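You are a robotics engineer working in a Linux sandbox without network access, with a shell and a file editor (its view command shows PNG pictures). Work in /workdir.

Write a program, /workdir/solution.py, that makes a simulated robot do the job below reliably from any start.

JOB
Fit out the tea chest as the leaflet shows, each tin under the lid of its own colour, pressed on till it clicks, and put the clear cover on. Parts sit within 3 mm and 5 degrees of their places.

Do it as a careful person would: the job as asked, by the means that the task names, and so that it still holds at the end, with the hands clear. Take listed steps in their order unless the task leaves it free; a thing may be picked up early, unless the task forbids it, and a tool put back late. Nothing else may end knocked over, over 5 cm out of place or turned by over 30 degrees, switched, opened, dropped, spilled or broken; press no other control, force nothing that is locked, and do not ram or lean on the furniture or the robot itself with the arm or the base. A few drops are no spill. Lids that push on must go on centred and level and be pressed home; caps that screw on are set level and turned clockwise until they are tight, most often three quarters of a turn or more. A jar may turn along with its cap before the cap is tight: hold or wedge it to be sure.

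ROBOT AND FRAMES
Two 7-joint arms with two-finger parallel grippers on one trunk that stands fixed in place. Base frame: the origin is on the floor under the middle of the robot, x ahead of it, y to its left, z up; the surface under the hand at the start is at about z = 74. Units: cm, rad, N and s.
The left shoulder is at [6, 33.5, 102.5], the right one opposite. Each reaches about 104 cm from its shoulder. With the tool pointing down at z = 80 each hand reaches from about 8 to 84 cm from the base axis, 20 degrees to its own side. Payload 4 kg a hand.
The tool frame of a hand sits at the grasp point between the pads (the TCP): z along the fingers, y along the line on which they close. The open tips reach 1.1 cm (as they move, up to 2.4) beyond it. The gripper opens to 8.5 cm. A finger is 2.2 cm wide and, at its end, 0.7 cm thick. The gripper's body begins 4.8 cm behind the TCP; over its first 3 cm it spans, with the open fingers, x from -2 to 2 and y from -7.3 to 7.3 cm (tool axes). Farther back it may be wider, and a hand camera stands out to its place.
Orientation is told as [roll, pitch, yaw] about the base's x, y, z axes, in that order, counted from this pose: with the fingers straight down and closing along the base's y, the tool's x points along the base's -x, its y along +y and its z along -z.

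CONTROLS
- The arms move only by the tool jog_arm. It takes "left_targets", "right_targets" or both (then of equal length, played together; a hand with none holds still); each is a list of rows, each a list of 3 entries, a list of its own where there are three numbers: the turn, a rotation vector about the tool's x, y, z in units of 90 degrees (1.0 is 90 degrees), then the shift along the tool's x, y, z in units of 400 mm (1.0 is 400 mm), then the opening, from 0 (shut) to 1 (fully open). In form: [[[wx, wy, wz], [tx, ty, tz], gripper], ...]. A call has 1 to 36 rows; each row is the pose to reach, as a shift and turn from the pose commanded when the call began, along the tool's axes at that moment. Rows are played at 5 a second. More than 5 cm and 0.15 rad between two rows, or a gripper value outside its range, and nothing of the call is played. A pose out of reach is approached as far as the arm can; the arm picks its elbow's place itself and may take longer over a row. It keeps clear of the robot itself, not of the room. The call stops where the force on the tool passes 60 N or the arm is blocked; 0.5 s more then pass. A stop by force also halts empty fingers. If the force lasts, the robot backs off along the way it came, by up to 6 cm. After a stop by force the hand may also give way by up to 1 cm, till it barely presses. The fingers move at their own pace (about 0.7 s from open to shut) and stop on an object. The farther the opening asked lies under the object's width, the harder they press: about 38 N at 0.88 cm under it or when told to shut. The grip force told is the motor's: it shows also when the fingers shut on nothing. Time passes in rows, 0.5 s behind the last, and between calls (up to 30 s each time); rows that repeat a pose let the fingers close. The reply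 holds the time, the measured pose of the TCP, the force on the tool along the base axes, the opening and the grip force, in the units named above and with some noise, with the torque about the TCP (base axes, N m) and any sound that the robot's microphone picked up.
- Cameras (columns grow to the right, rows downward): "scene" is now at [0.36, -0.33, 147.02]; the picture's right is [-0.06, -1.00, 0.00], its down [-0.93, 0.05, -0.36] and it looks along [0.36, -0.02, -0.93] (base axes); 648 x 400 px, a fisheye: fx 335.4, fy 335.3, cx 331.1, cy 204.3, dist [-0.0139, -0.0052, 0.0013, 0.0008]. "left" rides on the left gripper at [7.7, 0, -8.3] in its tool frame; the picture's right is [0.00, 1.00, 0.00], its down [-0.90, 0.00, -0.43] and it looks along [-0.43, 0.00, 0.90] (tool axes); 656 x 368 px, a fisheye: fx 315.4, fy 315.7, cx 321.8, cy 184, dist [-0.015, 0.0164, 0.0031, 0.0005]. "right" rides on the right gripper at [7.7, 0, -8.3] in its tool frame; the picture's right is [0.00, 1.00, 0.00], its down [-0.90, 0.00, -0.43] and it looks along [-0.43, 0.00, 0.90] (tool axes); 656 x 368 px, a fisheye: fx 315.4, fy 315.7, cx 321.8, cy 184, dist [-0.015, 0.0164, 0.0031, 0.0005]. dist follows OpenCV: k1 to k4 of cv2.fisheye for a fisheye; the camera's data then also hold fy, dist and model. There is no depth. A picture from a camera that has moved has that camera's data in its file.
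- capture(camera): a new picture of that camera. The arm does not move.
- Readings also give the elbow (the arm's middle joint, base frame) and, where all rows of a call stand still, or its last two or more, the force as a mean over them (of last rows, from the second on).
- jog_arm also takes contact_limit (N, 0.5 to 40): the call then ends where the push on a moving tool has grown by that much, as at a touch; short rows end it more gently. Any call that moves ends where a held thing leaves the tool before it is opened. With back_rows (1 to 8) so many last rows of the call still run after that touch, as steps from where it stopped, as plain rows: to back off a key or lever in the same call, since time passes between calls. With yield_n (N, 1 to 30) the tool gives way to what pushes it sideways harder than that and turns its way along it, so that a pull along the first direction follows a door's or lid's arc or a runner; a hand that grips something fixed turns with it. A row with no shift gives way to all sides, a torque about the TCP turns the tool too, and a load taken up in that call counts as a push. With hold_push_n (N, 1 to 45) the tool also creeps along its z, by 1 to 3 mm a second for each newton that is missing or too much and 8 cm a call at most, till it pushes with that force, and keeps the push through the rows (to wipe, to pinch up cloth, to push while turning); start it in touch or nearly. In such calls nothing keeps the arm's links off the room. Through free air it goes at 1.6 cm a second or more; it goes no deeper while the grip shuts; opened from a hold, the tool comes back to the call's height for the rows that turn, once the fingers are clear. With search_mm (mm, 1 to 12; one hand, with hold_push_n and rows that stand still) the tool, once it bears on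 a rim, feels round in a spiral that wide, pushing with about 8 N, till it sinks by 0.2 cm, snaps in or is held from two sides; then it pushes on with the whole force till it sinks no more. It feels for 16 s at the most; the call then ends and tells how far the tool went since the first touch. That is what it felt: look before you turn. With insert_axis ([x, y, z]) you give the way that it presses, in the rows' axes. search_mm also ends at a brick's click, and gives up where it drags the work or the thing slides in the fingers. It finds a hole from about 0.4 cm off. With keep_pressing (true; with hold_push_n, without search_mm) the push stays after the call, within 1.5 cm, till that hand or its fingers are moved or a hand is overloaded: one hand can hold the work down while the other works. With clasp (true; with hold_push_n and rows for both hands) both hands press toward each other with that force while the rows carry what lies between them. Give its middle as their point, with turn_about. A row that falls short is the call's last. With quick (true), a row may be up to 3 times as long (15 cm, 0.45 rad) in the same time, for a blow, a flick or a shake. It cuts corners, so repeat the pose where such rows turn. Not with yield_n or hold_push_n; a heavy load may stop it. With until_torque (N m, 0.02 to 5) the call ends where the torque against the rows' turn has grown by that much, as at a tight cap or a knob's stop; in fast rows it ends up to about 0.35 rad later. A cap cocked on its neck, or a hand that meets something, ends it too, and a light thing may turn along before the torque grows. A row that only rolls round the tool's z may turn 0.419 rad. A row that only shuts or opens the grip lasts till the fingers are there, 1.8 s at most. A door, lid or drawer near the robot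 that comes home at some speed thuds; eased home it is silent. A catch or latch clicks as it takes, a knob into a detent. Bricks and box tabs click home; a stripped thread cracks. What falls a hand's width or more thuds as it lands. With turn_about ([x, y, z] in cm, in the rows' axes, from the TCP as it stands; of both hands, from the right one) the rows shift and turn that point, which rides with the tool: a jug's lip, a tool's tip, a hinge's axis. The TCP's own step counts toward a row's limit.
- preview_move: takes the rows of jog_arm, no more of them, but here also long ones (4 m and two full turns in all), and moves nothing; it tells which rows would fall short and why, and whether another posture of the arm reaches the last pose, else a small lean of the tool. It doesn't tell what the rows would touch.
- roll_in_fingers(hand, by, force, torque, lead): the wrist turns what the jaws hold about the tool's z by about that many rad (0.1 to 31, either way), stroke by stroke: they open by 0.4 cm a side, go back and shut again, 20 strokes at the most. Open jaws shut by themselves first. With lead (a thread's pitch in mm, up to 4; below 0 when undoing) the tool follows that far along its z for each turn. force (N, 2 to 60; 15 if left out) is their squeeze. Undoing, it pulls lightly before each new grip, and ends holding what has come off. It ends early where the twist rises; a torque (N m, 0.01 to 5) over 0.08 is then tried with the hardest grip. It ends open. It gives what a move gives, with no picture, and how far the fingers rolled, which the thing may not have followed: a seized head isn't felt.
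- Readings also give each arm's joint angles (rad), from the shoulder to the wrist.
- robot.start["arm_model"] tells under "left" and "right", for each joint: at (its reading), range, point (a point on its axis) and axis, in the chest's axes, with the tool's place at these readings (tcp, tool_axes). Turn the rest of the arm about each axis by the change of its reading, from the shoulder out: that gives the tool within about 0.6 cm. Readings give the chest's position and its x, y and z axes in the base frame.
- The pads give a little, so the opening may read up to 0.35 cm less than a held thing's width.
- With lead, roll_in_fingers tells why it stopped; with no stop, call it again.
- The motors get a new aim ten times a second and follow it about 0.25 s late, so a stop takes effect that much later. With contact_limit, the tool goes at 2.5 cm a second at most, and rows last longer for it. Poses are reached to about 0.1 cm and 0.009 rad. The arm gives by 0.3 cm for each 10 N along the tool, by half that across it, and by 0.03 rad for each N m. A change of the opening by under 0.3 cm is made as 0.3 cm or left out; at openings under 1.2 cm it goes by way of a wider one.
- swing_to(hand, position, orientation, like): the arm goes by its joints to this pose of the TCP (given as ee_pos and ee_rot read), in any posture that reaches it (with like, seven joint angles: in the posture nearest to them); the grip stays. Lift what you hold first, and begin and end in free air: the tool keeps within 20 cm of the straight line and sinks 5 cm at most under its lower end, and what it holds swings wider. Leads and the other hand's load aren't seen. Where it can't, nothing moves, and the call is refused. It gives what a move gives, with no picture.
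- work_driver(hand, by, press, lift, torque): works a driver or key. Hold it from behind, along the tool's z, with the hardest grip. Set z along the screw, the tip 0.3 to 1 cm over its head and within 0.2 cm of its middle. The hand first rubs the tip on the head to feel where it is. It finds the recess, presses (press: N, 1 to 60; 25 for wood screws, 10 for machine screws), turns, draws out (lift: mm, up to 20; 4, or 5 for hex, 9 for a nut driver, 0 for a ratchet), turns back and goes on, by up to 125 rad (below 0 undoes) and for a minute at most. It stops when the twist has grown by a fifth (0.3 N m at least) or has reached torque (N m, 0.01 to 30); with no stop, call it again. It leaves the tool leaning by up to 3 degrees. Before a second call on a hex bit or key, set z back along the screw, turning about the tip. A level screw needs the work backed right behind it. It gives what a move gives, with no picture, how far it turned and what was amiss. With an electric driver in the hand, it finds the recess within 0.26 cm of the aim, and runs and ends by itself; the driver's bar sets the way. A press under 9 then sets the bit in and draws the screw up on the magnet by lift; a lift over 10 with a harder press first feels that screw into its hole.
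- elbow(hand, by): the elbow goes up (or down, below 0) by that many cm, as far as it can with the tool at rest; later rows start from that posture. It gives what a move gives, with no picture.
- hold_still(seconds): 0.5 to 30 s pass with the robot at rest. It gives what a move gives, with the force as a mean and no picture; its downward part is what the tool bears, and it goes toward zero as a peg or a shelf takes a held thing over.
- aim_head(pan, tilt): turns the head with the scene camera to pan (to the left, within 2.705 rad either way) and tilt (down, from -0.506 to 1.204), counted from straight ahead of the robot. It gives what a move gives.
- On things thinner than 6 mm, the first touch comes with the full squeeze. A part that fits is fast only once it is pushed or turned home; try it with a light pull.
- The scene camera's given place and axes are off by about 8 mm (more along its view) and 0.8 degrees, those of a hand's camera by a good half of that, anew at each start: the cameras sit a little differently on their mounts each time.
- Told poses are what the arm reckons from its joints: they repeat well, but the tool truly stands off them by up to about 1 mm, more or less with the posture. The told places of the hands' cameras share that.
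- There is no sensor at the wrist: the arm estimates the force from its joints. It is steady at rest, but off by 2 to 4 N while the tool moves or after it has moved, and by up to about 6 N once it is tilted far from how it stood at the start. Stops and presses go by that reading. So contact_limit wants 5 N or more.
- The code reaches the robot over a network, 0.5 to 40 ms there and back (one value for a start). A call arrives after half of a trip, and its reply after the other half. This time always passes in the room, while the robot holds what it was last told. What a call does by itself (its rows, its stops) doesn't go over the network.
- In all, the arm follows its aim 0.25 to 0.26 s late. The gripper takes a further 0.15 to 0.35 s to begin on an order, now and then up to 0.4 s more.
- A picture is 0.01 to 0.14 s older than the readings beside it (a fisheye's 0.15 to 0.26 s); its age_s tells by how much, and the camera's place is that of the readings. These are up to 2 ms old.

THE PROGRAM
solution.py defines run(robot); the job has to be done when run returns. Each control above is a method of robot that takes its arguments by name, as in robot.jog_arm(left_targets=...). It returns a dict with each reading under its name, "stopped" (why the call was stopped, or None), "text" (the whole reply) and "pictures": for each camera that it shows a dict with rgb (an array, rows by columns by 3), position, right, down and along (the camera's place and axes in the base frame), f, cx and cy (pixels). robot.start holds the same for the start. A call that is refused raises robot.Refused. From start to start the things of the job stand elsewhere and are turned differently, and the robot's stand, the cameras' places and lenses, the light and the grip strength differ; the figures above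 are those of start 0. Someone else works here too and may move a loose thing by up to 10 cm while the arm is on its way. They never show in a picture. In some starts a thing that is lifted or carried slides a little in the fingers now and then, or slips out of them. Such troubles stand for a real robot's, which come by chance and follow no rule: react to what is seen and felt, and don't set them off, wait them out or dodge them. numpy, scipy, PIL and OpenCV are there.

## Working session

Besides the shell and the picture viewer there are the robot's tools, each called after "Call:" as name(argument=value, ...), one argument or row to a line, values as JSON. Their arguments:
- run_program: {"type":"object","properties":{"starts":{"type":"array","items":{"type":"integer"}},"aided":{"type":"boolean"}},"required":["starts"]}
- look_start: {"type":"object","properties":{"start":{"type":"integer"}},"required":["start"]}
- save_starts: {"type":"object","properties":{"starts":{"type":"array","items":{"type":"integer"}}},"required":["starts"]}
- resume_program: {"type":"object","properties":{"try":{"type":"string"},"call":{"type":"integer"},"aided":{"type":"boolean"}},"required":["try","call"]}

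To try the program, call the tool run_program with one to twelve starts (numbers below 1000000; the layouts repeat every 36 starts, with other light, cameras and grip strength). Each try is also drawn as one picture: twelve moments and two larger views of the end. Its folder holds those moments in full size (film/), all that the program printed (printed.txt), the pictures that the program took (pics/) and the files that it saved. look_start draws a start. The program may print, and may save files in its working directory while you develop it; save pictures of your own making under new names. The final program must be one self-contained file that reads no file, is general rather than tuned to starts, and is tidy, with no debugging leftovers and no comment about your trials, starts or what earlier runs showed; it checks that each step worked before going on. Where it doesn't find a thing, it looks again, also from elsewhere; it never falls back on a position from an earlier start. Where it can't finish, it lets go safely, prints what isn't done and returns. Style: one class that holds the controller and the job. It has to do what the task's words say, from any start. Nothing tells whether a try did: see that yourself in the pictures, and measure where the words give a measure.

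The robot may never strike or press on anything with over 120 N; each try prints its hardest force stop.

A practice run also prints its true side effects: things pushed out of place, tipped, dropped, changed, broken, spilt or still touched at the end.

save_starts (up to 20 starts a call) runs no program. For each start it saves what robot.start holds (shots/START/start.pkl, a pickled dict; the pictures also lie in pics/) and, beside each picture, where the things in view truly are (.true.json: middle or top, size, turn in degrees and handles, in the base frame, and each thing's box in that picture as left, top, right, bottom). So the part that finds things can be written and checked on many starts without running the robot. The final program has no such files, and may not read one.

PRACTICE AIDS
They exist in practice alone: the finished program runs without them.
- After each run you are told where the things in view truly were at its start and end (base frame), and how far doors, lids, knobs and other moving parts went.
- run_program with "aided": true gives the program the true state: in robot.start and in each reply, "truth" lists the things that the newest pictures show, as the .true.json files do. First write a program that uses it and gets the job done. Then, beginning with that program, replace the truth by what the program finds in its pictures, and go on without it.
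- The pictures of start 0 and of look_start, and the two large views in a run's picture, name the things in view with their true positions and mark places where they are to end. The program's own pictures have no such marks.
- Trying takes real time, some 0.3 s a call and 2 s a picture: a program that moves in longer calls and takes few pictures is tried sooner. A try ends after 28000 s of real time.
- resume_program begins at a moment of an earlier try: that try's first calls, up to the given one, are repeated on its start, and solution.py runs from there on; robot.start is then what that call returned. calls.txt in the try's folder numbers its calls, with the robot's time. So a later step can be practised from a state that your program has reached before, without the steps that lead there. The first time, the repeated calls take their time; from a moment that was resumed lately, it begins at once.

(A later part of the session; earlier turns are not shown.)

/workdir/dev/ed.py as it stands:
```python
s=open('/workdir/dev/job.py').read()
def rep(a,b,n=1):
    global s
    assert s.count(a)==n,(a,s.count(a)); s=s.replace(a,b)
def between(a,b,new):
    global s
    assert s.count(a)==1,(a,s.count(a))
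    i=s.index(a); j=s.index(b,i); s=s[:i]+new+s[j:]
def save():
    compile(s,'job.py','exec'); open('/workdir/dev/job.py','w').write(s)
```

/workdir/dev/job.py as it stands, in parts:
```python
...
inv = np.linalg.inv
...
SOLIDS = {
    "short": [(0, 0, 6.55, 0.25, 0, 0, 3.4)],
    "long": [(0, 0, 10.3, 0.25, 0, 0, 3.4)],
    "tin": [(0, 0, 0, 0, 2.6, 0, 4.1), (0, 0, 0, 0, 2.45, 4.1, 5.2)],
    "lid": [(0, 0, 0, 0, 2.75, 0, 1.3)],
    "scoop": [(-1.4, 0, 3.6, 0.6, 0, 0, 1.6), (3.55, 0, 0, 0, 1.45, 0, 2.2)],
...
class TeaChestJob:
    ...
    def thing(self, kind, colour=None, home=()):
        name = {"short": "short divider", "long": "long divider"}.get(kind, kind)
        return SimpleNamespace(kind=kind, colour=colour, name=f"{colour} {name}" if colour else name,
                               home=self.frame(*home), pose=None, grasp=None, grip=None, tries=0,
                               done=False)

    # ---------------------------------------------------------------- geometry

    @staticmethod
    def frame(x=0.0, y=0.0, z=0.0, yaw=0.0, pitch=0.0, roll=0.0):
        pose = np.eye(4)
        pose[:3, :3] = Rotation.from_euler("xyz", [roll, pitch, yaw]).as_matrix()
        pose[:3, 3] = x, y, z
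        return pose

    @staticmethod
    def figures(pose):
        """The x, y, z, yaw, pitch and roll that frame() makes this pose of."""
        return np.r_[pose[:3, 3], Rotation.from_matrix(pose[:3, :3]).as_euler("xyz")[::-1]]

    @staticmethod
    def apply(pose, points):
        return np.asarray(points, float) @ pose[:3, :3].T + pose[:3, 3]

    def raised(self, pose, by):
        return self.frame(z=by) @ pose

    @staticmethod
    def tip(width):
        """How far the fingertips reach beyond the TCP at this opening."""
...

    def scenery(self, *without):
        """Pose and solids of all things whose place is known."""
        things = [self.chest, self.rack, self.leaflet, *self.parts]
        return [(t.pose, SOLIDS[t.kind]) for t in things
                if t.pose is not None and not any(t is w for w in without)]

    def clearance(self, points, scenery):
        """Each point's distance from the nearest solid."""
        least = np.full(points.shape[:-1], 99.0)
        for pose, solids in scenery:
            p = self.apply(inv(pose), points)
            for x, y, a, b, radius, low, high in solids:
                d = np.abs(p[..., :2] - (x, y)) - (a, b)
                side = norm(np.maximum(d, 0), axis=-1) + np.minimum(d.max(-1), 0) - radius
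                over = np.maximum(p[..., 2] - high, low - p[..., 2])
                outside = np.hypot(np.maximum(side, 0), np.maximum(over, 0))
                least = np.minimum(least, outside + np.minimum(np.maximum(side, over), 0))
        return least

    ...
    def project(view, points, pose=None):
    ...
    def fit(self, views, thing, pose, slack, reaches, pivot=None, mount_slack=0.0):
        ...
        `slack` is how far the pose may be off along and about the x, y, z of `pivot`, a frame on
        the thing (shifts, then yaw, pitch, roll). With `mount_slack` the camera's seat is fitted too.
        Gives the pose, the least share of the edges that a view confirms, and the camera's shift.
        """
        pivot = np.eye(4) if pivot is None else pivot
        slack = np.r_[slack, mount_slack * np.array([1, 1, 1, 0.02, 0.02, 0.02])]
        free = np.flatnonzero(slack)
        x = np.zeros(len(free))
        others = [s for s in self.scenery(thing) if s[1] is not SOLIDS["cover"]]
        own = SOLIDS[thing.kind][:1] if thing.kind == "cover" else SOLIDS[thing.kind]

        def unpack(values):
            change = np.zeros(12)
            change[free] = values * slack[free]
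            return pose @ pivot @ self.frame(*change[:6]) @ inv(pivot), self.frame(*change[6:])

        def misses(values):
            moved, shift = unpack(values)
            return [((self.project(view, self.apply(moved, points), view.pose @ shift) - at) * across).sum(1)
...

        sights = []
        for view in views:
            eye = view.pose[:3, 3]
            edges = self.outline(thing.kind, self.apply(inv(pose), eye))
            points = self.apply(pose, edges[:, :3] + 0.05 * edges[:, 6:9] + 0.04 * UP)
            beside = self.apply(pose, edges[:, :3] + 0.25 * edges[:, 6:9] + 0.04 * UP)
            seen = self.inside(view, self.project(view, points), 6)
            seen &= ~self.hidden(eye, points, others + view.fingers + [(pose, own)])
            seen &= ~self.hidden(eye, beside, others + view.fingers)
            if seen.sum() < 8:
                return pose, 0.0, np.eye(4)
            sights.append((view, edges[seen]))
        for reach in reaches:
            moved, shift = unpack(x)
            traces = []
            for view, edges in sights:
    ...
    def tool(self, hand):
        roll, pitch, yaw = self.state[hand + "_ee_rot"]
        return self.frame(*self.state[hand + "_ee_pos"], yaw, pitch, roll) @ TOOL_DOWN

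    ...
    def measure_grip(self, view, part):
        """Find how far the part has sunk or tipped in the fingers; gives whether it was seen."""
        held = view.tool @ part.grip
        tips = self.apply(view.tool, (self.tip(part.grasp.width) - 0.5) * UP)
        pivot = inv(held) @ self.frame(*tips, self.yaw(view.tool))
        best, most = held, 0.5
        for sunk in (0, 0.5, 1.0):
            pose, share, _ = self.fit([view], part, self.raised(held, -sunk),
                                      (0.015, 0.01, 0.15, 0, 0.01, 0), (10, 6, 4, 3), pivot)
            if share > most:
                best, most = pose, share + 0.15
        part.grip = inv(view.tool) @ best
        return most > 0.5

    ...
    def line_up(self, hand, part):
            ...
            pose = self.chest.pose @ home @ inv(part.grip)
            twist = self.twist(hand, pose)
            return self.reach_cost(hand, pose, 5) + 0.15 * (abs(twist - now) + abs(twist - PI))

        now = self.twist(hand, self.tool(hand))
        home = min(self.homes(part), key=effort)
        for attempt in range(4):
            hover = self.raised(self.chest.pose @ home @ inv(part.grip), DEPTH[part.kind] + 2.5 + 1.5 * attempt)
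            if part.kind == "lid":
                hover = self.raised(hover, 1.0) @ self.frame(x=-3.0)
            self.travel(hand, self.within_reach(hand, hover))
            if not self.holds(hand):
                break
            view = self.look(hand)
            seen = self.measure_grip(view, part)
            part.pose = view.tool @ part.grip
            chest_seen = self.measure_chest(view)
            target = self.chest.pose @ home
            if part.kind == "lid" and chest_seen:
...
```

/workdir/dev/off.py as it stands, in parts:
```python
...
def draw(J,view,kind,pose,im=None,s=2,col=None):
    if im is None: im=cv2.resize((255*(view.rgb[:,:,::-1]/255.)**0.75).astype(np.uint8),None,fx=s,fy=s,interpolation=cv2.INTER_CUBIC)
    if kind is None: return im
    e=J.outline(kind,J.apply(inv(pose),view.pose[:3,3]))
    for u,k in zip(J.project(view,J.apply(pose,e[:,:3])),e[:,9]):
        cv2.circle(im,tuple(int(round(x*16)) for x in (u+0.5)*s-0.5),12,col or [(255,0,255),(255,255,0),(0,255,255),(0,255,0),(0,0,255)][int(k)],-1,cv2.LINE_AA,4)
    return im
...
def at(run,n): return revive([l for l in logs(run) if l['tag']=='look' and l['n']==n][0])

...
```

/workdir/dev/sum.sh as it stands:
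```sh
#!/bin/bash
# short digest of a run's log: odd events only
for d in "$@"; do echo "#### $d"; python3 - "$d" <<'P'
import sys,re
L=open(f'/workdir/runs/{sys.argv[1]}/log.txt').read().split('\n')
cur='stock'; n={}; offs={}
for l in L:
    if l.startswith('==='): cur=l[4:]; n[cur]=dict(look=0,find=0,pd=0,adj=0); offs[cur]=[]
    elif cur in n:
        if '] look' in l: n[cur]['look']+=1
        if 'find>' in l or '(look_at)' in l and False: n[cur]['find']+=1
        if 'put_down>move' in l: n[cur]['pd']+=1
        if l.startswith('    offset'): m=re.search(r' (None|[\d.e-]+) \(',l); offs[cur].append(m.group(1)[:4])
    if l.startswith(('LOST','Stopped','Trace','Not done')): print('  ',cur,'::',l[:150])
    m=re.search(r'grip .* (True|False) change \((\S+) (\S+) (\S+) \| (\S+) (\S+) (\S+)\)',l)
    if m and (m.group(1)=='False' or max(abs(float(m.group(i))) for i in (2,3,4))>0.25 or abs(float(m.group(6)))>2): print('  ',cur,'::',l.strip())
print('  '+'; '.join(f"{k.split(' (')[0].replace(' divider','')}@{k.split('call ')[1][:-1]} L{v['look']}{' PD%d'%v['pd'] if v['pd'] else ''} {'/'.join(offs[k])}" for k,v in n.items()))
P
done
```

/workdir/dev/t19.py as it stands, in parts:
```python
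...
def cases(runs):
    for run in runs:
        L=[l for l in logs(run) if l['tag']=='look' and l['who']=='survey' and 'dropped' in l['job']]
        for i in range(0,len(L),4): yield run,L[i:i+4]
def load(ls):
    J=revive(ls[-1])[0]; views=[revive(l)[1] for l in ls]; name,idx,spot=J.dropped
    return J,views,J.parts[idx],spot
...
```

```bash
cd /workdir && dev/sum.sh 017_start{0,3,6,7,8,10,11} | cut -c1-700; sed -n '/=== cover/,$p' runs/017_start3/log.txt | cut -c1-220 | head -70
```

```text
#### 017_start0
   short divider (call 28) :: grip short divider False change (0.00 0.00 0.00 | 0.0 0.0 0.0)
   short divider (call 28) :: grip short divider False change (0.00 -0.00 0.00 | 0.0 0.0 0.0)
   short divider (call 28) :: grip short divider False change (-0.00 0.00 0.00 | -0.0 0.0 -0.0)
   short divider (call 46) :: grip short divider False change (-0.00 -0.00 -0.00 | 0.0 0.0 0.0)
   short divider (call 46) :: grip short divider False change (0.00 0.00 0.00 | -0.0 0.0 -0.0)
   short divider (call 46) :: grip short divider False change (0.00 -0.00 0.00 | 0.0 0.0 0.0)
   short divider (call 64) :: grip short divider False change (0.00 0.00 0.00 | -0.0 0.0 0.0)
   short divider (call 64) :: grip short divider False change (0.00 -0.00 0.00 | 0.0 0.0 0.0)
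   short divider (call 64) :: grip short divider False change (0.00 0.00 -0.00 | -0.0 0.0 -0.0)
   long divider (call 82) :: grip long divider False change (-0.00 0.00 0.00 | -0.0 0.0 0.0)
   long divider (call 82) :: grip long divider False change (0.00 0.00 0.00 | 0.0 0.0 0.0)
   long divider (call 82) :: grip long divider False change (0.00 0.00 0.00 | 0.0 0.0 -0.0)
   red tin (call 100) :: grip red tin False change (0.00 0.00 0.00 | -0.0 0.0 0.0)
   red tin (call 100) :: grip red tin False change (0.00 -0.00 0.00 | 0.0 0.0 -0.0)
   red tin (call 100) :: grip red tin False change (0.00 0.00 0.00 | 0.0 0.0 0.0)
   green tin (call 118) :: grip green tin False change (0.00 0.00 -0.00 | -0.0 0.0 -0.0)
   green tin (call 118) :: grip green tin False change (0.00 -0.00 0.00 | -0.0 0.0 -0.0)
   green tin (call 118) :: grip green tin False change (0.00 -0.00 0.00 | 0.0 0.0 0.0)
   yellow tin (call 136) :: grip yellow tin False change (-0.00 0.00 0.00 | -0.0 0.0 0.0)
   yellow tin (call 136) :: grip yellow tin False change (0.00 -0.00 0.00 | 0.0 0.0 0.0)
   yellow tin (call 136) :: grip yellow tin False change (-0.00 0.00 -0.00 | 0.0 0.0 -0.0)
   blue tin (call 154) :: grip blue tin False change (-0.00 0.00 -0.00 | 0.0 0.0 0.0)
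   blue tin (call 154) :: grip blue tin False change (0.00 0.00 0.00 | -0.0 0.0 0.0)
   blue tin (call 154) :: grip blue tin False change (-0.00 0.00 -0.00 | -0.0 0.0 -0.0)
   white tin (call 172) :: grip white tin False change (-0.00 0.00 0.00 | -0.0 0.0 0.0)
   white tin (call 172) :: grip white tin False change (-0.00 -0.00 0.00 | 0.0 0.0 0.0)
   white tin (call 172) :: grip white tin False change (0.00 0.00 0.00 | 0.0 0.0 -0.0)
   purple tin (call 190) :: grip purple tin False change (0.00 -0.00 0.00 | -0.0 0.0 -0.0)
   purple tin (call 190) :: grip purple tin False change (0.00 -0.00 0.00 | -0.0 0.0 -0.0)
   purple tin (call 190) :: grip purple tin False change (0.00 -0.00 0.00 | 0.0 0.0 -0.0)
   scoop (call 317) :: grip scoop False change (-0.00 -0.00 0.00 | -0.0 0.0 0.0)
   scoop (call 317) :: grip scoop False change (0.00 0.00 0.00 | 0.0 0.0 0.0)
   scoop (call 317) :: grip scoop False change (0.00 0.00 0.00 | 0.0 0.0 0.0)
  short@28 L5 0.15; short@46 L5 0.05; short@64 L5 0.04; long@82 L5 0.05; red tin@100 L5 0.12; green tin@118 L5 0.02; yellow tin@136 L5 0.15; blue tin@154 L5 0.05; white tin@172 L5 0.13; purple tin@190 L5 0.15; red lid@208 L3 0.08; green lid@227 L3 0.02; yellow lid@245 L3 0.02; blue lid@263 L3 0.07; white lid@281 L3 0.14; purple lid@299 L3 0.02; scoop@317 L7 0.07; cover@345 L3 0.14
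#### 017_start3
   short divider (call 41) :: grip short divider False change (0.00 0.00 0.00 | 0.0 0.0 -0.0)
   long divider (call 71) :: grip long divider True change (-0.01 -0.00 -0.37 | -0.0 0.2 -0.0)
   cover (call 334) :: Stopped: the cover could not be put in its place
   cover (call 334) :: Not done: cover
  short@27 L3 0.07; short@41 L4 0.03; short@57 L3 0.12; long@71 L3 0.04; red tin@85 L3 0.05; green tin@99 L3 0.10; yellow tin@113 L3 0.11; blue tin@127 L3 0.00; white tin@141 L3 0.13; purple tin@155 L3 0.04; red lid@169 L4 0.25/0.03; green lid@199 L4 0.29/0.07; yellow lid@227 L3 0.10; blue lid@245 L4 0.32/0.07; white lid@274 L3 0.15; purple lid@292 L4 0.22/0.09; scoop@320 L3 0.04; cover@334 L54 PD6 
#### 017_start6
   short divider (call 54) :: grip short divider False change (0.00 -0.00 0.00 | -0.0 0.0 0.0)
   long divider (call 70) :: grip long divider False change (0.00 0.00 -0.00 | -0.0 0.0 0.0)
   long divider (call 70) :: grip long divider False change (-0.00 -0.00 0.00 | -0.0 0.0 0.0)
   long divider (call 70) :: grip long divider False change (0.00 0.00 0.00 | -0.0 0.0 0.0)
   yellow tin (call 118) :: grip yellow tin False change (-0.00 0.00 -0.00 | 0.0 0.0 0.0)
   yellow tin (call 118) :: grip yellow tin False change (0.00 -0.00 0.00 | 0.0 0.0 0.0)
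   yellow tin (call 118) :: grip yellow tin False change (0.00 -0.00 0.00 | 0.0 0.0 0.0)
   yellow lid (call 252) :: grip yellow lid True change (0.00 0.01 0.52 | 0.0 0.4 -0.0)
   cover (call 363) :: grip cover False change (0.00 0.00 0.00 | -0.0 0.0 -0.0)
   cover (call 363) :: grip cover False change (-0.00 -0.00 0.00 | -0.0 0.0 0.0)
   cover (call 363) :: grip cover False change (0.00 0.00 0.00 | -0.0 0.0 -0.0)
   cover (call 363) :: Stopped: the cover could not be put in its place
   cover (call 363) :: Not done: cover
  short@26 L3 0.05; short@40 L3 0.08; short@54 L4 0.03; long@70 L5 0.11; red tin@88 L3 0.09; green tin@103 L3 0.15; yellow tin@118 L5 0.08; blue tin@136 L3 0.06; white tin@150 L6 0.17/0.06; purple tin@178 L3 0.05; red lid@192 L4 0.19/0.08; green lid@222 L4 0.32/0.08; yellow lid@252 L3 0.14; blue lid@272 L4 0.43/0.08; white lid@301 L3 0.01; purple lid@319 L3 0.06; scoop@338 L4 PD1 0.03; cover@363 L54 PD6 
#### 017_start7
   short divider (call 28) :: grip short divider False change (-0.00 -0.00 0.00 | 0.0 0.0 0.0)
   short divider (call 28) :: grip short divider False change (0.00 0.00 0.00 | -0.0 0.0 0.0)
   short divider (call 28) :: grip short divider False change (-0.00 0.00 0.00 | 0.0 0.0 -0.0)
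   short divider (call 46) :: grip short divider False change (0.00 0.00 0.00 | -0.0 0.0 0.0)
   short divider (call 46) :: grip short divider False change (0.00 0.00 0.00 | -0.0 0.0 -0.0)
   short divider (call 46) :: grip short divider False change (0.00 0.00 0.00 | -0.0 0.0 -0.0)
   cover (call 340) :: grip cover False change (0.00 -0.00 0.00 | -0.0 0.0 -0.0)
   cover (call 340) :: grip cover False change (0.00 -0.00 0.00 | 0.0 0.0 -0.0)
   cover (call 340) :: grip cover False change (0.00 0.00 0.00 | 0.0 0.0 -0.0)
  short@28 L5 0.11; short@46 L5 0.11; short@64 L3 0.08; long@78 L3 0.10; red tin@92 L3 0.13; green tin@106 L3 0.07; yellow tin@120 L3 0.10; blue tin@135 L3 0.02; white tin@149 L3 0.11; purple tin@163 L3 0.15; red lid@177 L4 0.25/0.05; green lid@207 L4 0.24/0.06; yellow lid@236 L3 0.08; blue lid@254 L3 0.08; white lid@273 L4 0.44/0.06; purple lid@303 L4 0.11; scoop@325 L3 0.03; cover@340 L5 0.04
#### 017_start8
   long divider (call 68) :: grip long divider False change (0.00 0.00 0.00 | -0.0 0.0 0.0)
   long divider (call 68) :: grip long divider False change (0.00 0.00 -0.00 | 0.0 0.0 0.0)
   long divider (call 68) :: grip long divider False change (0.00 -0.00 -0.00 | -0.0 0.0 -0.0)
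   cover (call 344) :: Stopped: the cover could not be put in its place
   cover (call 344) :: Not done: cover
  short@26 L3 0.01; short@40 L3 0.02; short@54 L3 0.02; long@68 L5 0.13; red tin@86 L4 0.07; green tin@104 L3 0.10; yellow tin@118 L3 0.11; blue tin@132 L3 0.06; white tin@146 L3 0.14; purple tin@161 L3 0.14; red lid@176 L3 0.12; green lid@195 L4 0.31/0.13; yellow lid@224 L4 0.24/0.04; blue lid@253 L4 0.28/0.09; white lid@282 L4 0.40/0.03; purple lid@311 L3 0.05; scoop@329 L3 0.02; cover@344 L54 PD6 
#### 017_start10
   short divider (call 28) :: LOST short divider call 35 at (59.88 12.96 86.31 | 85.0 -0.1 180.0)
   short divider (call 28) :: Stopped: the short divider could not be measured
   short divider (call 28) :: Not done: short divider, short divider, short divider, long divider, red tin, green tin, yellow tin, blue tin, white tin, purple tin, red lid, green l
  short@28 L13 
#### 017_start11
   long divider (call 69) :: grip long divider True change (-0.01 0.00 -0.41 | -0.0 0.2 -0.0)
   yellow lid (call 210) :: LOST yellow lid call 217 at (64.20 -16.61 84.53 | 45.5 0.0 179.7)
  short@27 L3 0.03; short@41 L3 0.06; short@55 L3 0.08; long@69 L3 0.03; red tin@83 L3 0.09; green tin@97 L3 0.07; yellow tin@111 L3 0.01; blue tin@125 L3 0.06; white tin@139 L5 0.09; purple tin@157 L3 0.11; red lid@171 L3 0.07; green lid@191 L3 0.13; yellow lid@210 L5 0.04; blue lid@238 L3 0.15; white lid@257 L3 0.13; purple lid@276 L3 0.01; scoop@295 L3 0.07; cover@310 L3 0.11
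=== cover (call 334)
    plan cover right cost 1.2 pick (74.32 -35.92 81.15 | 98.7 0.0 0.0)
  [335] t553 approach>travel 15  R [ 74.34 -35.97  87.68] [0.0, 0.002, 1.724] F[0.3, -0.1, -1.9] w8.53 g0.0
  [336] look right (approach)
    search cover 0.96 (74.60 -35.48 74.00 | 95.2 0.0 0.0) err[0.2  0.22 0.  ] 2.2deg
    fit cover 1.00 (74.43 -35.66 74.00 | 92.7 0.0 0.0) err[0.03 0.04 0.  ] -0.3deg
    fit cover 1.00 (74.43 -35.66 74.00 | 92.7 0.0 0.0) err[0.03 0.04 0.  ] -0.3deg
    plan cover right cost 1.2 pick (74.43 -35.66 81.15 | 92.7 0.0 0.0)
  [337] t556 grab>travel 4  R [ 74.42 -35.66  83.52] [0.005, 0.002, 1.62] F[0.0, -0.4, -1.1] w3.46 g0.1
  [338] t557 grab>move 5 {'contact_limit': 10} R [ 74.42 -35.59  81.05] [-0.002, -0.007, 1.62] F[0.9, -0.1, -1.3] w3.46 g0.2
  [339] t559 grab>set_opening 2  R [ 74.42 -35.61  81.2 ] [-0.003, -0.007, 1.613] F[0.9, -0.6, -0.8] w1.4 g27.8
  [340] t560 pick>move 3  R [ 74.44 -35.62  83.12] [-0.002, -0.007, 1.611] F[0.2, 0.2, -6.3] w1.4 g27.5
  [341] t564 line_up>travel 20  R [57.79  3.53 89.8 ] [-0.004, 0.0, 1.49] F[-0.4, -0.2, -5.9] w1.4 g27.6
  [342] look right (line_up)
    fit cover 1.00 (57.81 3.42 82.56 | 85.4 0.1 -0.2) err[-0.    0.02 -0.04] -0.6deg
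    fit cover 1.00 (57.81 3.44 82.53 | 85.4 -0.1 -0.2) err[ 0.    0.03 -0.07] -0.6deg
    fit cover 1.00 (57.81 3.45 82.50 | 85.4 -0.2 -0.2) err[ 0.    0.04 -0.1 ] -0.6deg
    grip cover True change (-0.01 -0.00 -0.04 | 0.0 0.1 0.0)
    fit chest 0.25 (57.97 3.37 74.00 | -95.1 0.0 0.0) err[-0.03 -0.03  0.  ] -0.1deg
    fit chest 0.14 (57.97 3.36 74.00 | -95.1 0.0 0.0) err[-0.03 -0.04  0.  ] -0.1deg
  [343] t566 look_at>travel 5  R [58.19  1.56 95.95] [0.004, 0.153, 1.485] F[0.3, 0.4, -6.3] w1.4 g27.8
  [344] look right (look_at)
    search chest 0.52 (47.95 13.18 74.00 | -4.8 0.0 0.0) err[-10.05   9.78   0.  ] -89.8deg
    fit chest 0.88 (57.95 3.44 74.00 | -95.0 0.0 0.0) err[-0.05  0.04  0.  ] -0.0deg
    fit chest 0.88 (57.95 3.44 74.00 | -95.0 0.0 0.0) err[-0.05  0.04  0.  ] 0.0deg
    fit chest 0.02 (46.97 13.03 74.00 | -9.9 0.0 0.0) err[-11.03   9.63   0.  ] 85.1deg
    fit chest 0.04 (47.06 13.07 74.00 | -9.6 0.0 0.0) err[-10.94   9.67   0.  ] 85.4deg
  [345] t568 line_up>travel 5  R [58.    3.55 91.45] [-0.002, 0.002, 1.485] F[1.0, -1.0, -5.7] w1.4 g28.2
  [346] look right (line_up)
    fit cover 1.00 (58.00 3.42 84.21 | 85.1 0.2 -0.1) err[ 0.   -0.07 -0.09] 0.1deg
    fit cover 1.00 (58.01 3.44 84.19 | 85.1 0.1 -0.1) err[ 0.   -0.06 -0.11] 0.1deg
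    fit cover 1.00 (58.01 3.45 84.15 | 85.1 -0.0 -0.1) err[ 0.   -0.05 -0.15] 0.1deg
    grip cover True change (-0.01 -0.00 0.01 | 0.0 0.1 0.0)
    fit chest 0.22 (57.94 3.34 74.00 | -95.0 0.0 0.0) err[-0.06 -0.06  0.  ] 0.0deg
    fit chest 0.25 (57.94 3.35 74.00 | -95.0 0.0 0.0) err[-0.06 -0.05  0.  ] 0.0deg
  [347] t570 look_at>travel 5  R [58.13  1.61 95.91] [0.002, 0.15, 1.484] F[0.1, -0.1, -5.6] w1.4 g27.8
  [348] look right (look_at)
    search chest 0.51 (47.95 11.44 74.00 | 180.0 0.0 0.0) err[-10.05   8.04   0.  ] -85.0deg
    fit chest 0.91 (57.95 3.52 74.00 | -95.0 0.0 0.0) err[-0.05  0.12  0.  ] 0.0deg
    fit chest 0.89 (57.95 3.52 74.00 | -95.0 0.0 0.0) err[-0.05  0.12  0.  ] 0.0deg
    fit chest 0.03 (47.37 11.59 74.00 | 174.1 0.0 0.0) err[-10.63   8.19   0.  ] 89.1deg
    fit chest 0.04 (47.36 11.72 74.00 | 173.8 0.0 0.0) err[-10.64   8.32   0.  ] 88.8deg
  [349] t573 line_up>travel 5  R [57.88  3.58 93.07] [0.0, -0.007, 1.485] F[1.2, -2.2, -5.5] w1.4 g28.1
  [350] look right (line_up)
    fit cover 1.00 (57.88 3.51 85.84 | 85.1 -0.2 -0.0) err[-0.03 -0.   -0.06] 0.1deg
    fit cover 1.00 (57.88 3.52 85.81 | 85.1 -0.3 -0.0) err[-0.02  0.01 -0.09] 0.1deg
    fit cover 1.00 (57.88 3.54 85.78 | 85.1 -0.5 -0.0) err[-0.02  0.02 -0.12] 0.1deg
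    grip cover True change (-0.01 -0.00 0.01 | 0.0 0.1 0.0)
    fit chest 0.22 (57.92 3.40 74.00 | -95.0 0.0 0.0) err[-0.08  0.    0.  ] -0.0deg
    fit chest 0.22 (57.92 3.36 74.00 | -95.0 0.0 0.0) err[-0.08 -0.04  0.  ] 0.0deg
  [351] t575 look_at>travel 5  R [58.24  1.72 95.88] [0.002, 0.148, 1.485] F[0.0, 0.5, -4.7] w1.4 g27.9
  [352] look right (look_at)
    search chest 0.52 (47.95 12.42 74.00 | 178.7 0.0 0.0) err[-10.05   9.02   0.  ] -86.3deg
    fit chest 0.91 (57.95 3.47 74.00 | -94.9 0.0 0.0) err[-0.05  0.07  0.  ] 0.1deg
    fit chest 0.91 (57.95 3.47 74.00 | -94.9 0.0 0.0) err[-0.05  0.07  0.  ] 0.1deg
    fit chest 0.04 (47.50 12.61 74.00 | 173.6 0.0 0.0) err[-10.5    9.21   0.  ] 88.6deg
    fit chest 0.06 (47.54 12.60 74.00 | 173.6 0.0 0.0) err[-10.46   9.2    0.  ] 88.6deg
  [353] t577 line_up>travel 5  R [57.96  3.54 94.54] [-0.004, 0.005, 1.486] F[1.4, -1.7, -4.8] w1.4 g27.7
  [354] look right (line_up)
    fit cover 0.83 (57.98 3.38 87.30 | 85.1 0.5 -0.2) err[-0.03  0.    0.  ] 0.1deg truetilt 1
    fit cover 0.83 (57.98 3.39 87.28 | 85.1 0.4 -0.2) err[-0.03  0.01 -0.02] 0.1deg truetilt 1
    fit cover 0.83 (57.98 3.41 87.24 | 85.1 0.3 -0.2) err[-0.03  0.02 -0.06] 0.1deg truetilt 1
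    grip cover True change (-0.00 0.00 -0.01 | -0.0 -0.0 0.0)
    fit chest 0.30 (57.95 3.19 74.00 | -94.9 0.0 0.0) err[-0.05 -0.21  0.  ] 0.1deg
    fit chest 0.25 (57.95 3.20 74.00 | -94.9 0.0 0.0) err[-0.05 -0.2   0.  ] 0.1deg
  [355] t579 look_at>travel 5  R [58.13  1.63 95.92] [0.002, 0.145, 1.485] F[0.4, 0.4, -4.8] w1.4 g28.2
  [356] look right (look_at)
    search chest 0.53 (47.95 13.34 74.00 | -4.8 0.0 0.0) err[-10.05   9.94   0.  ] -89.8deg
    fit chest 0.91 (57.95 3.47 74.00 | -95.0 0.0 0.0) err[-0.05  0.07  0.  ] -0.0deg
    fit chest 0.91 (57.95 3.47 74.00 | -95.0 0.0 0.0) err[-0.05  0.07  0.  ] -0.0deg
```

```bash
cd /workdir && sed -n '/=== short divider (call 28)/,/=== short divider (call 46)/p' runs/017_start0/log.txt | cut -c1-200 | head -40; cat > /tmp/v.py <<'P'
import sys; sys.path.insert(0,'/workdir/dev')
from off import *
J,v=at('017_start3',342); a=draw(J,v,'chest',J.chest.pose)
J,v=at('017_start0',35); p=J.held['left'] or J.held['right']; b=draw(J,v,p.kind,v.tool@p.grip)
cv2.imwrite('/tmp/a.png',np.vstack([a,b]))
P
grep -n "look" runs/017_start0/log.txt | sed -n 10,16p
```

```text
=== short divider (call 28)
    plan short divider left cost 5.1 pick (60.70 27.68 80.14 | -90.0 0.0 0.0)
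  [29] t63 approach>travel 10  L [61.3  26.12 90.22] [0.003, 0.297, -1.567] F[-0.3, -0.4, 0.7] w8.52 g0.1
  [30] look left (approach)
    search rack 0.91 (66.24 26.68 74.00 | -91.2 0.0 0.0)
    fit short divider 1.00 (61.63 26.90 75.80 | -91.3 0.0 0.0) err[ 0.03 -0.    0.  ] -0.3deg
    fit short divider 1.00 (61.63 26.90 75.80 | -91.3 0.0 0.0) err[ 0.03 -0.    0.  ] -0.3deg
    search blue tin 0.97 (49.88 34.80 74.00 | -20.8 0.0 0.0) err[-0.32  0.2   0.  ]
    fit blue tin 1.00 (50.17 34.61 74.00 | -20.8 0.0 0.0) err[-0.03  0.01  0.  ]
    fit blue tin 1.00 (50.18 34.61 74.00 | -20.8 0.0 0.0) err[-0.02  0.01  0.  ]
    search white tin 0.83 (54.32 22.04 74.00 | 52.8 0.0 0.0) err[-0.58 -0.26  0.  ]
    fit white tin 1.00 (54.93 22.25 74.00 | 52.8 0.0 0.0) err[ 0.03 -0.05  0.  ]
    fit white tin 1.00 (54.93 22.25 74.00 | 52.8 0.0 0.0) err[ 0.03 -0.05  0.  ]
    search purple tin 0.16 (49.44 35.16 74.00 | -21.6 0.0 0.0) err[-6.96 -9.54  0.  ]
    plan short divider left cost 4.4 pick (61.63 26.90 80.14 | -91.3 0.0 0.0)
  [31] t66 grab>travel 6  L [61.62 26.93 82.82] [0.004, -0.005, -1.592] F[-0.3, 0.2, 0.3] w1.84 g0.0
  [32] t68 grab>move 6 {'contact_limit': 10} L [61.66 26.83 80.13] [-0.007, 0.004, -1.594] F[-0.6, -0.6, 0.0] w1.84 g0.0
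  [33] t69 grab>set_opening 2  L [61.67 26.83 80.13] [-0.007, 0.005, -1.594] F[-0.3, -0.8, 0.3] w0.48 g35.2
  [34] t70 pick>move 3  L [61.63 26.87 82.14] [-0.007, 0.005, -1.594] F[-0.9, 0.5, -1.4] w0.48 g35.5
  [35] t74 line_up>travel 17  L [49.53  7.06 85.07] [0.002, 0.003, -2.947] F[-0.3, -0.3, 1.0] w0.48 g35.2
  [36] look left (line_up)
    fit short divider 0.00 (49.58 7.05 80.87 | -168.9 -0.1 0.1) err[-0.02 -0.04  0.17] 0.1deg
    fit short divider 0.00 (49.56 7.06 80.27 | -168.9 -0.3 0.1) err[-0.03 -0.04 -0.43] 0.1deg
    fit short divider 0.00 (49.59 7.06 79.74 | -168.9 0.2 0.1) err[-0.02 -0.03 -0.96] 0.1deg
    grip short divider False change (0.00 0.00 0.00 | 0.0 0.0 0.0)
    fit chest 0.96 (50.66 1.54 74.00 | -78.9 0.0 0.0) err[-0.04 -0.06  0.  ] 0.1deg
    fit chest 0.96 (50.66 1.54 74.00 | -79.0 0.0 0.0) err[-0.04 -0.06  0.  ] 0.0deg
  [37] t76 line_up>travel 5  L [49.59  7.05 86.49] [0.002, 0.002, -2.947] F[-0.8, -0.5, 0.6] w0.48 g35.4
  [38] look left (line_up)
    fit short divider 0.00 (49.63 7.04 82.28 | -168.9 -0.1 0.1) err[ 0.03 -0.05  0.08] 0.1deg
    fit short divider 0.00 (49.63 7.05 81.68 | -168.9 -0.2 0.1) err[ 0.03 -0.05 -0.52] 0.1deg
    fit short divider 0.00 (49.66 7.05 81.15 | -168.9 0.3 0.1) err[ 0.05 -0.04 -1.05] 0.1deg
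    grip short divider False change (0.00 -0.00 0.00 | 0.0 0.0 0.0)
    fit chest 0.97 (50.66 1.54 74.00 | -79.0 0.0 0.0) err[-0.04 -0.06  0.  ] 0.0deg
    fit chest 0.97 (50.66 1.54 74.00 | -79.0 0.0 0.0) err[-0.04 -0.06  0.  ] 0.0deg
  [39] t78 line_up>travel 4  L [49.53  7.05 87.96] [0.002, 0.002, -2.955] F[-1.1, 0.5, -0.2] w0.48 g35.6
  [40] look left (line_up)
    fit short divider 0.00 (49.57 7.04 83.76 | -169.3 -0.1 0.1) err[-0.03 -0.05  0.06] -0.3deg
    fit short divider 0.00 (49.56 7.05 83.17 | -169.3 -0.3 0.1) err[-0.03 -0.05 -0.53] -0.3deg
    fit short divider 0.00 (49.56 7.05 82.66 | -169.3 -0.3 0.1) err[-0.03 -0.05 -1.04] -0.3deg
54:  [27] t60 look_at>travel 12  L [73.28  7.58 97.33] [0.295, 0.154, -1.454] F[0.1, 0.8, 0.2] w8.52 g0.1
55:  [28] look left (look_at)
60:  [30] look left (approach)
77:  [36] look left (line_up)
85:  [38] look left (line_up)
93:  [40] look left (line_up)
104:  [45] t89 look_at>travel 7  L [47.99  5.99 87.26] [-0.002, 0.293, -2.946] F[-1.3, -0.8, 1.0] w8.52 g0.1
```

```bash
cd /workdir && sed -i "s/at('017_start0',35)/at('017_start0',36)/" /tmp/v.py && python3 /tmp/v.py; sed -n 1,57p runs/017_start0/log.txt | grep -n "shift" 
```

```text
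37:    fit chest 0.73 (50.69 1.54 74.00 | 101.2 0.0 0.0) err[-0.01 -0.06  0.  ] 0.2deg shift (0.06 -0.16 0.49 | -0.2 -0.1 -0.4)
38:    fit chest 0.77 (50.69 1.54 74.00 | 101.1 0.0 0.0) err[-0.01 -0.06  0.  ] 0.1deg shift (0.00 -0.03 -0.00 | 0.0 -0.0 -0.1)
52:    fit chest 0.87 (50.70 1.57 74.00 | 101.1 0.0 0.0) err[-0.   -0.03  0.  ] 0.1deg shift (-0.44 0.42 0.58 | -0.1 -0.6 0.2)
53:    fit chest 0.82 (50.72 1.57 74.00 | 101.1 0.0 0.0) err[ 0.02 -0.03  0.  ] 0.1deg shift (0.04 -0.07 -0.00 | -0.1 -0.1 -0.1)
```

View /tmp/a.png

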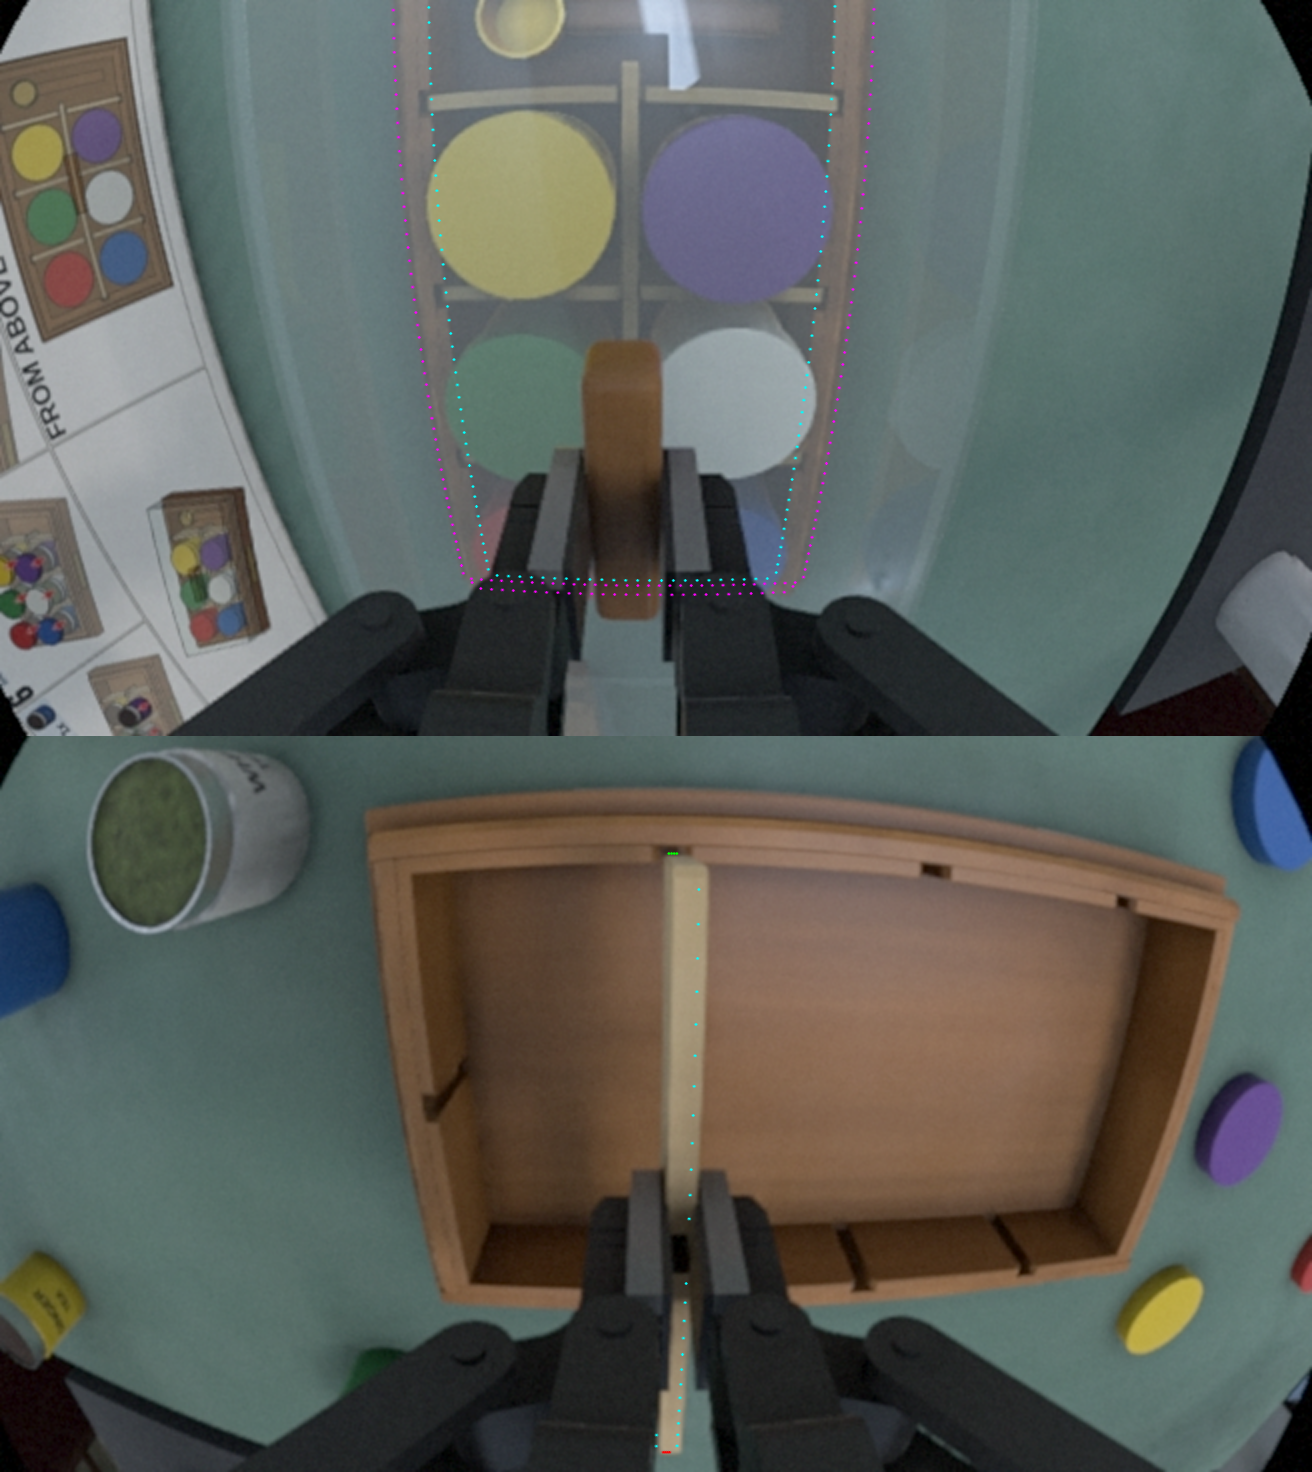

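```bash
cd /workdir/dev && python3 - <<'P'
from ed import *
rep('''        others = [s for s in self.scenery(thing) if s[1] is not SOLIDS["cover"]]
        own = SOLIDS[thing.kind][:1] if thing.kind == "cover" else SOLIDS[thing.kind]
''','''        others = [(t.pose, self.opaque(t)) for t in self.known(thing)]
''')
rep("others + view.fingers + [(pose, own)])","others + view.fingers + [(pose, self.opaque(thing))])")
between('    def scenery(self, *without):','    def clearance(','''    @staticmethod
    def opaque(thing):
        """The solids of a thing that show in a picture; of the cover that is only the handle."""
        return SOLIDS[thing.kind][:1] if thing.kind == "cover" else SOLIDS[thing.kind]

    def known(self, but):
        """All other things whose place is known."""
        things = self.chest, self.rack, self.leaflet, *self.parts
        return [thing for thing in things if thing.pose is not None and thing is not but]

    def scenery(self, but):
        return [(thing.pose, SOLIDS[thing.kind]) for thing in self.known(but)]

''')
rep('''                                      (0.015, 0.01, 0.15, 0, 0.01, 0), (10, 6, 4, 3), pivot)
''','''                                      (0.015, 0.2, 0.15, 0, 0.01, 0), (10, 6, 4, 3), pivot)
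''')
rep('''        part.grip = inv(view.tool) @ best
''','''        part.grip[[0, 2]] = (inv(view.tool) @ best)[[0, 2]]
''')
rep('''            if part.kind == "lid":
                hover = self.raised(hover, 1.0) @ self.frame(x=-3.0)
''','''            if part.kind in ("lid", "cover"):
                hover = self.raised(hover, 1.0) @ self.frame(x=-3.0 if part.kind == "lid" else 5.0)
''')
save()
P
cat t17.py; python3 t19.py 016_start0 016_start11
```

```text
# in-hand: prior and measured error against truth, in tool axes; chest error in the same view
from off import *
import collections
R=collections.defaultdict(list)
for run in sys.argv[1:]:
    for l in logs(run):
        if l['tag']!='look' or l['who']!='line_up': continue
        J,v=revive(l); p=J.held[v.camera]
        if not hasattr(p,'tries'): p.tries=0
        def err():
            pose=v.tool@p.grip; r=truth_of(J,p,pose)
            return None if r is None else ((pose[:3,:3]@r[0])@v.tool[:3,:3], r[1]['tilt'])
        a=err()
        if a is None: continue
        ok=J.measure_grip(v,p); b=err(); p.pose=v.tool@p.grip; J.measure_chest(v)
        r=truth_of(J,J.chest,J.chest.pose); c=(J.chest.pose[:3,:3]@r[0])@v.tool[:3,:3]
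        R[p.kind].append([*a[0],*b[0],*(a[0]-c)[:2],*(b[0]-c)[:2]])
        if np.abs(a[0]).max()>0.25 or a[1]>1 or np.abs(b[0]).max()>0.3: print(run,l['n'],p.name,'prior',a[0],'fit',b[0],'tilt',a[1],ok)
print('kind n | prior xyz, fit xyz, prior-chest xy, fit-chest xy')
for k,v in R.items(): print(k,len(v),'\n  mean',np.mean(v,0),'\n  std ',np.std(v,0))
016_start0 46 white tin q 0.13 tilt 82 (array([-15.31, -21.74,   4.68]), 0) 5.7s
016_start0 64 purple tin q 0.72 tilt 91 (array([ 0.04,  0.1 , -0.1 ]), 90) 5.7s
016_start0 84 yellow lid q 0.00 tilt 64 (array([ 11.1 , -14.81,   6.89]), 0) 4.7s
016_start0 144 purple lid q 0.76 tilt 180  4.7s
016_start0 163 scoop q 0.13 tilt 79 (array([ 5.79, 14.76,  2.93]), 90) 5.0s
016_start11 49 white tin q 0.00 tilt 62 (array([-18.69,  16.22,  11.36]), 0) 5.6s
016_start11 67 purple tin q 0.71 tilt 87 (array([-0.19, -0.03, -0.22]), 90) 5.6s
016_start11 92 red lid q 0.62 tilt 0 (array([-0.18,  0.13,  0.07]), 180) 4.7s
016_start11 110 white lid q 0.51 tilt 162  4.8s
016_start11 128 purple lid q 0.85 tilt 9  4.4s
016_start11 146 scoop q 0.00 tilt 124 (array([-18.36,  -2.38,   4.41]), 177) 5.1s
```

View /tmp/a.png

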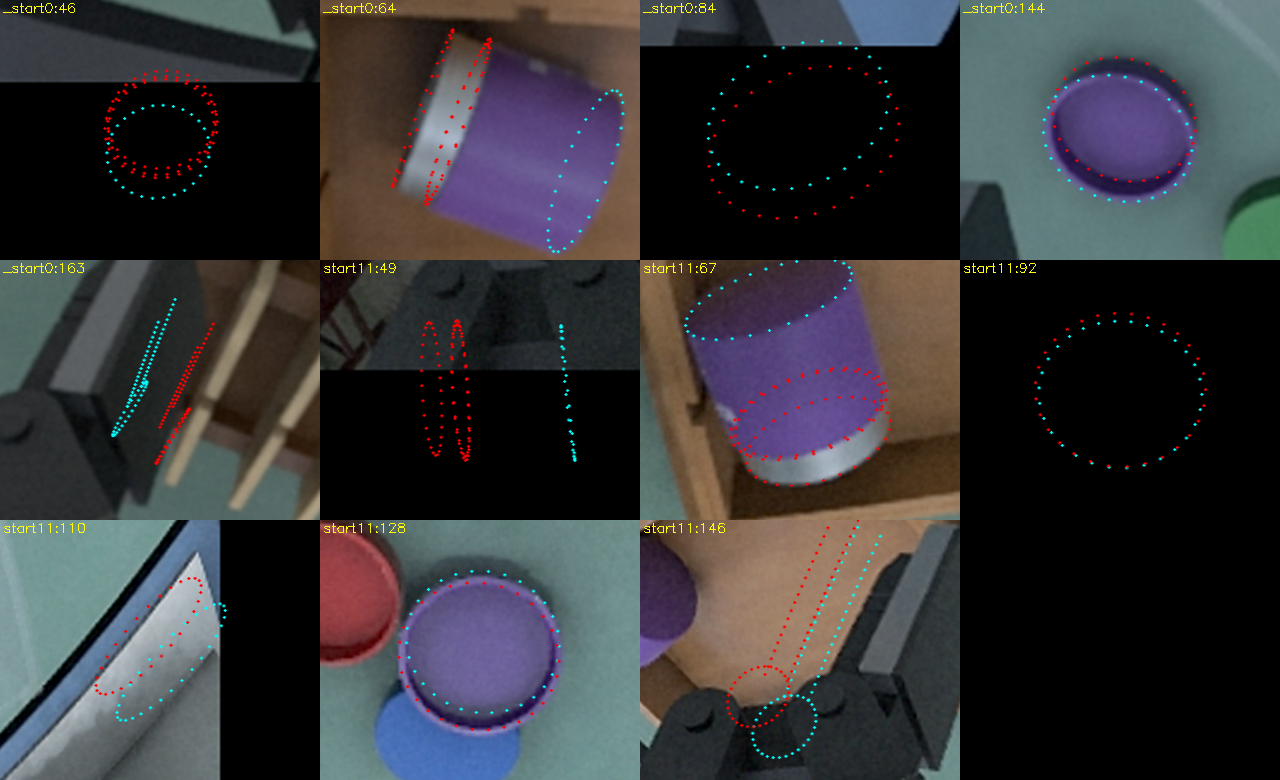

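```bash
cd /workdir/dev && grep -h DROP ../runs/016_start0/log.txt ../runs/016_start11/log.txt; cat > /tmp/v.py <<'P'
import sys; sys.path.insert(0,'/workdir/dev')
from t19 import *
ims=[]
for run,ls in cases(['016_start0','016_start11']):
    J,views,part,spot=load(ls)
    if 'purple' in part.name: continue
    row=[]
    for v in views:
        im=draw(J,v,None,None,s=1); u=J.project(v,spot); cv2.circle(im,tuple(int(x) for x in u),6,(0,0,255),2)
        im=cv2.resize(im,(400,225)); cv2.putText(im,f"{run[-7:]}:{ls[-1]['n']} {part.name}",(3,12),0,0.45,(0,255,255)); row.append(im)
    ims.append(np.hstack(row))
cv2.imwrite('/tmp/a.png',np.vstack(ims))
P
python3 /tmp/v.py
```

```text
DROP white tin 46 free []
DROP purple tin 64 chest [([51.7, 7.9, 77.3], 90)]
DROP yellow lid 84 flip []
DROP purple lid 144 flip []
DROP scoop 163 here [([63.5, 13.5, 75.1], 90)]
DROP white tin 49 free []
DROP purple tin 67 chest [([37.3, -8.5, 77.3], 90)]
DROP red lid 92 flip [([64.5, -29.8, 74.6], 180)]
DROP white lid 110 flip []
DROP purple lid 128 flip []
DROP scoop 146 here [([67.2, -9.7, 75.0], 177)]
```

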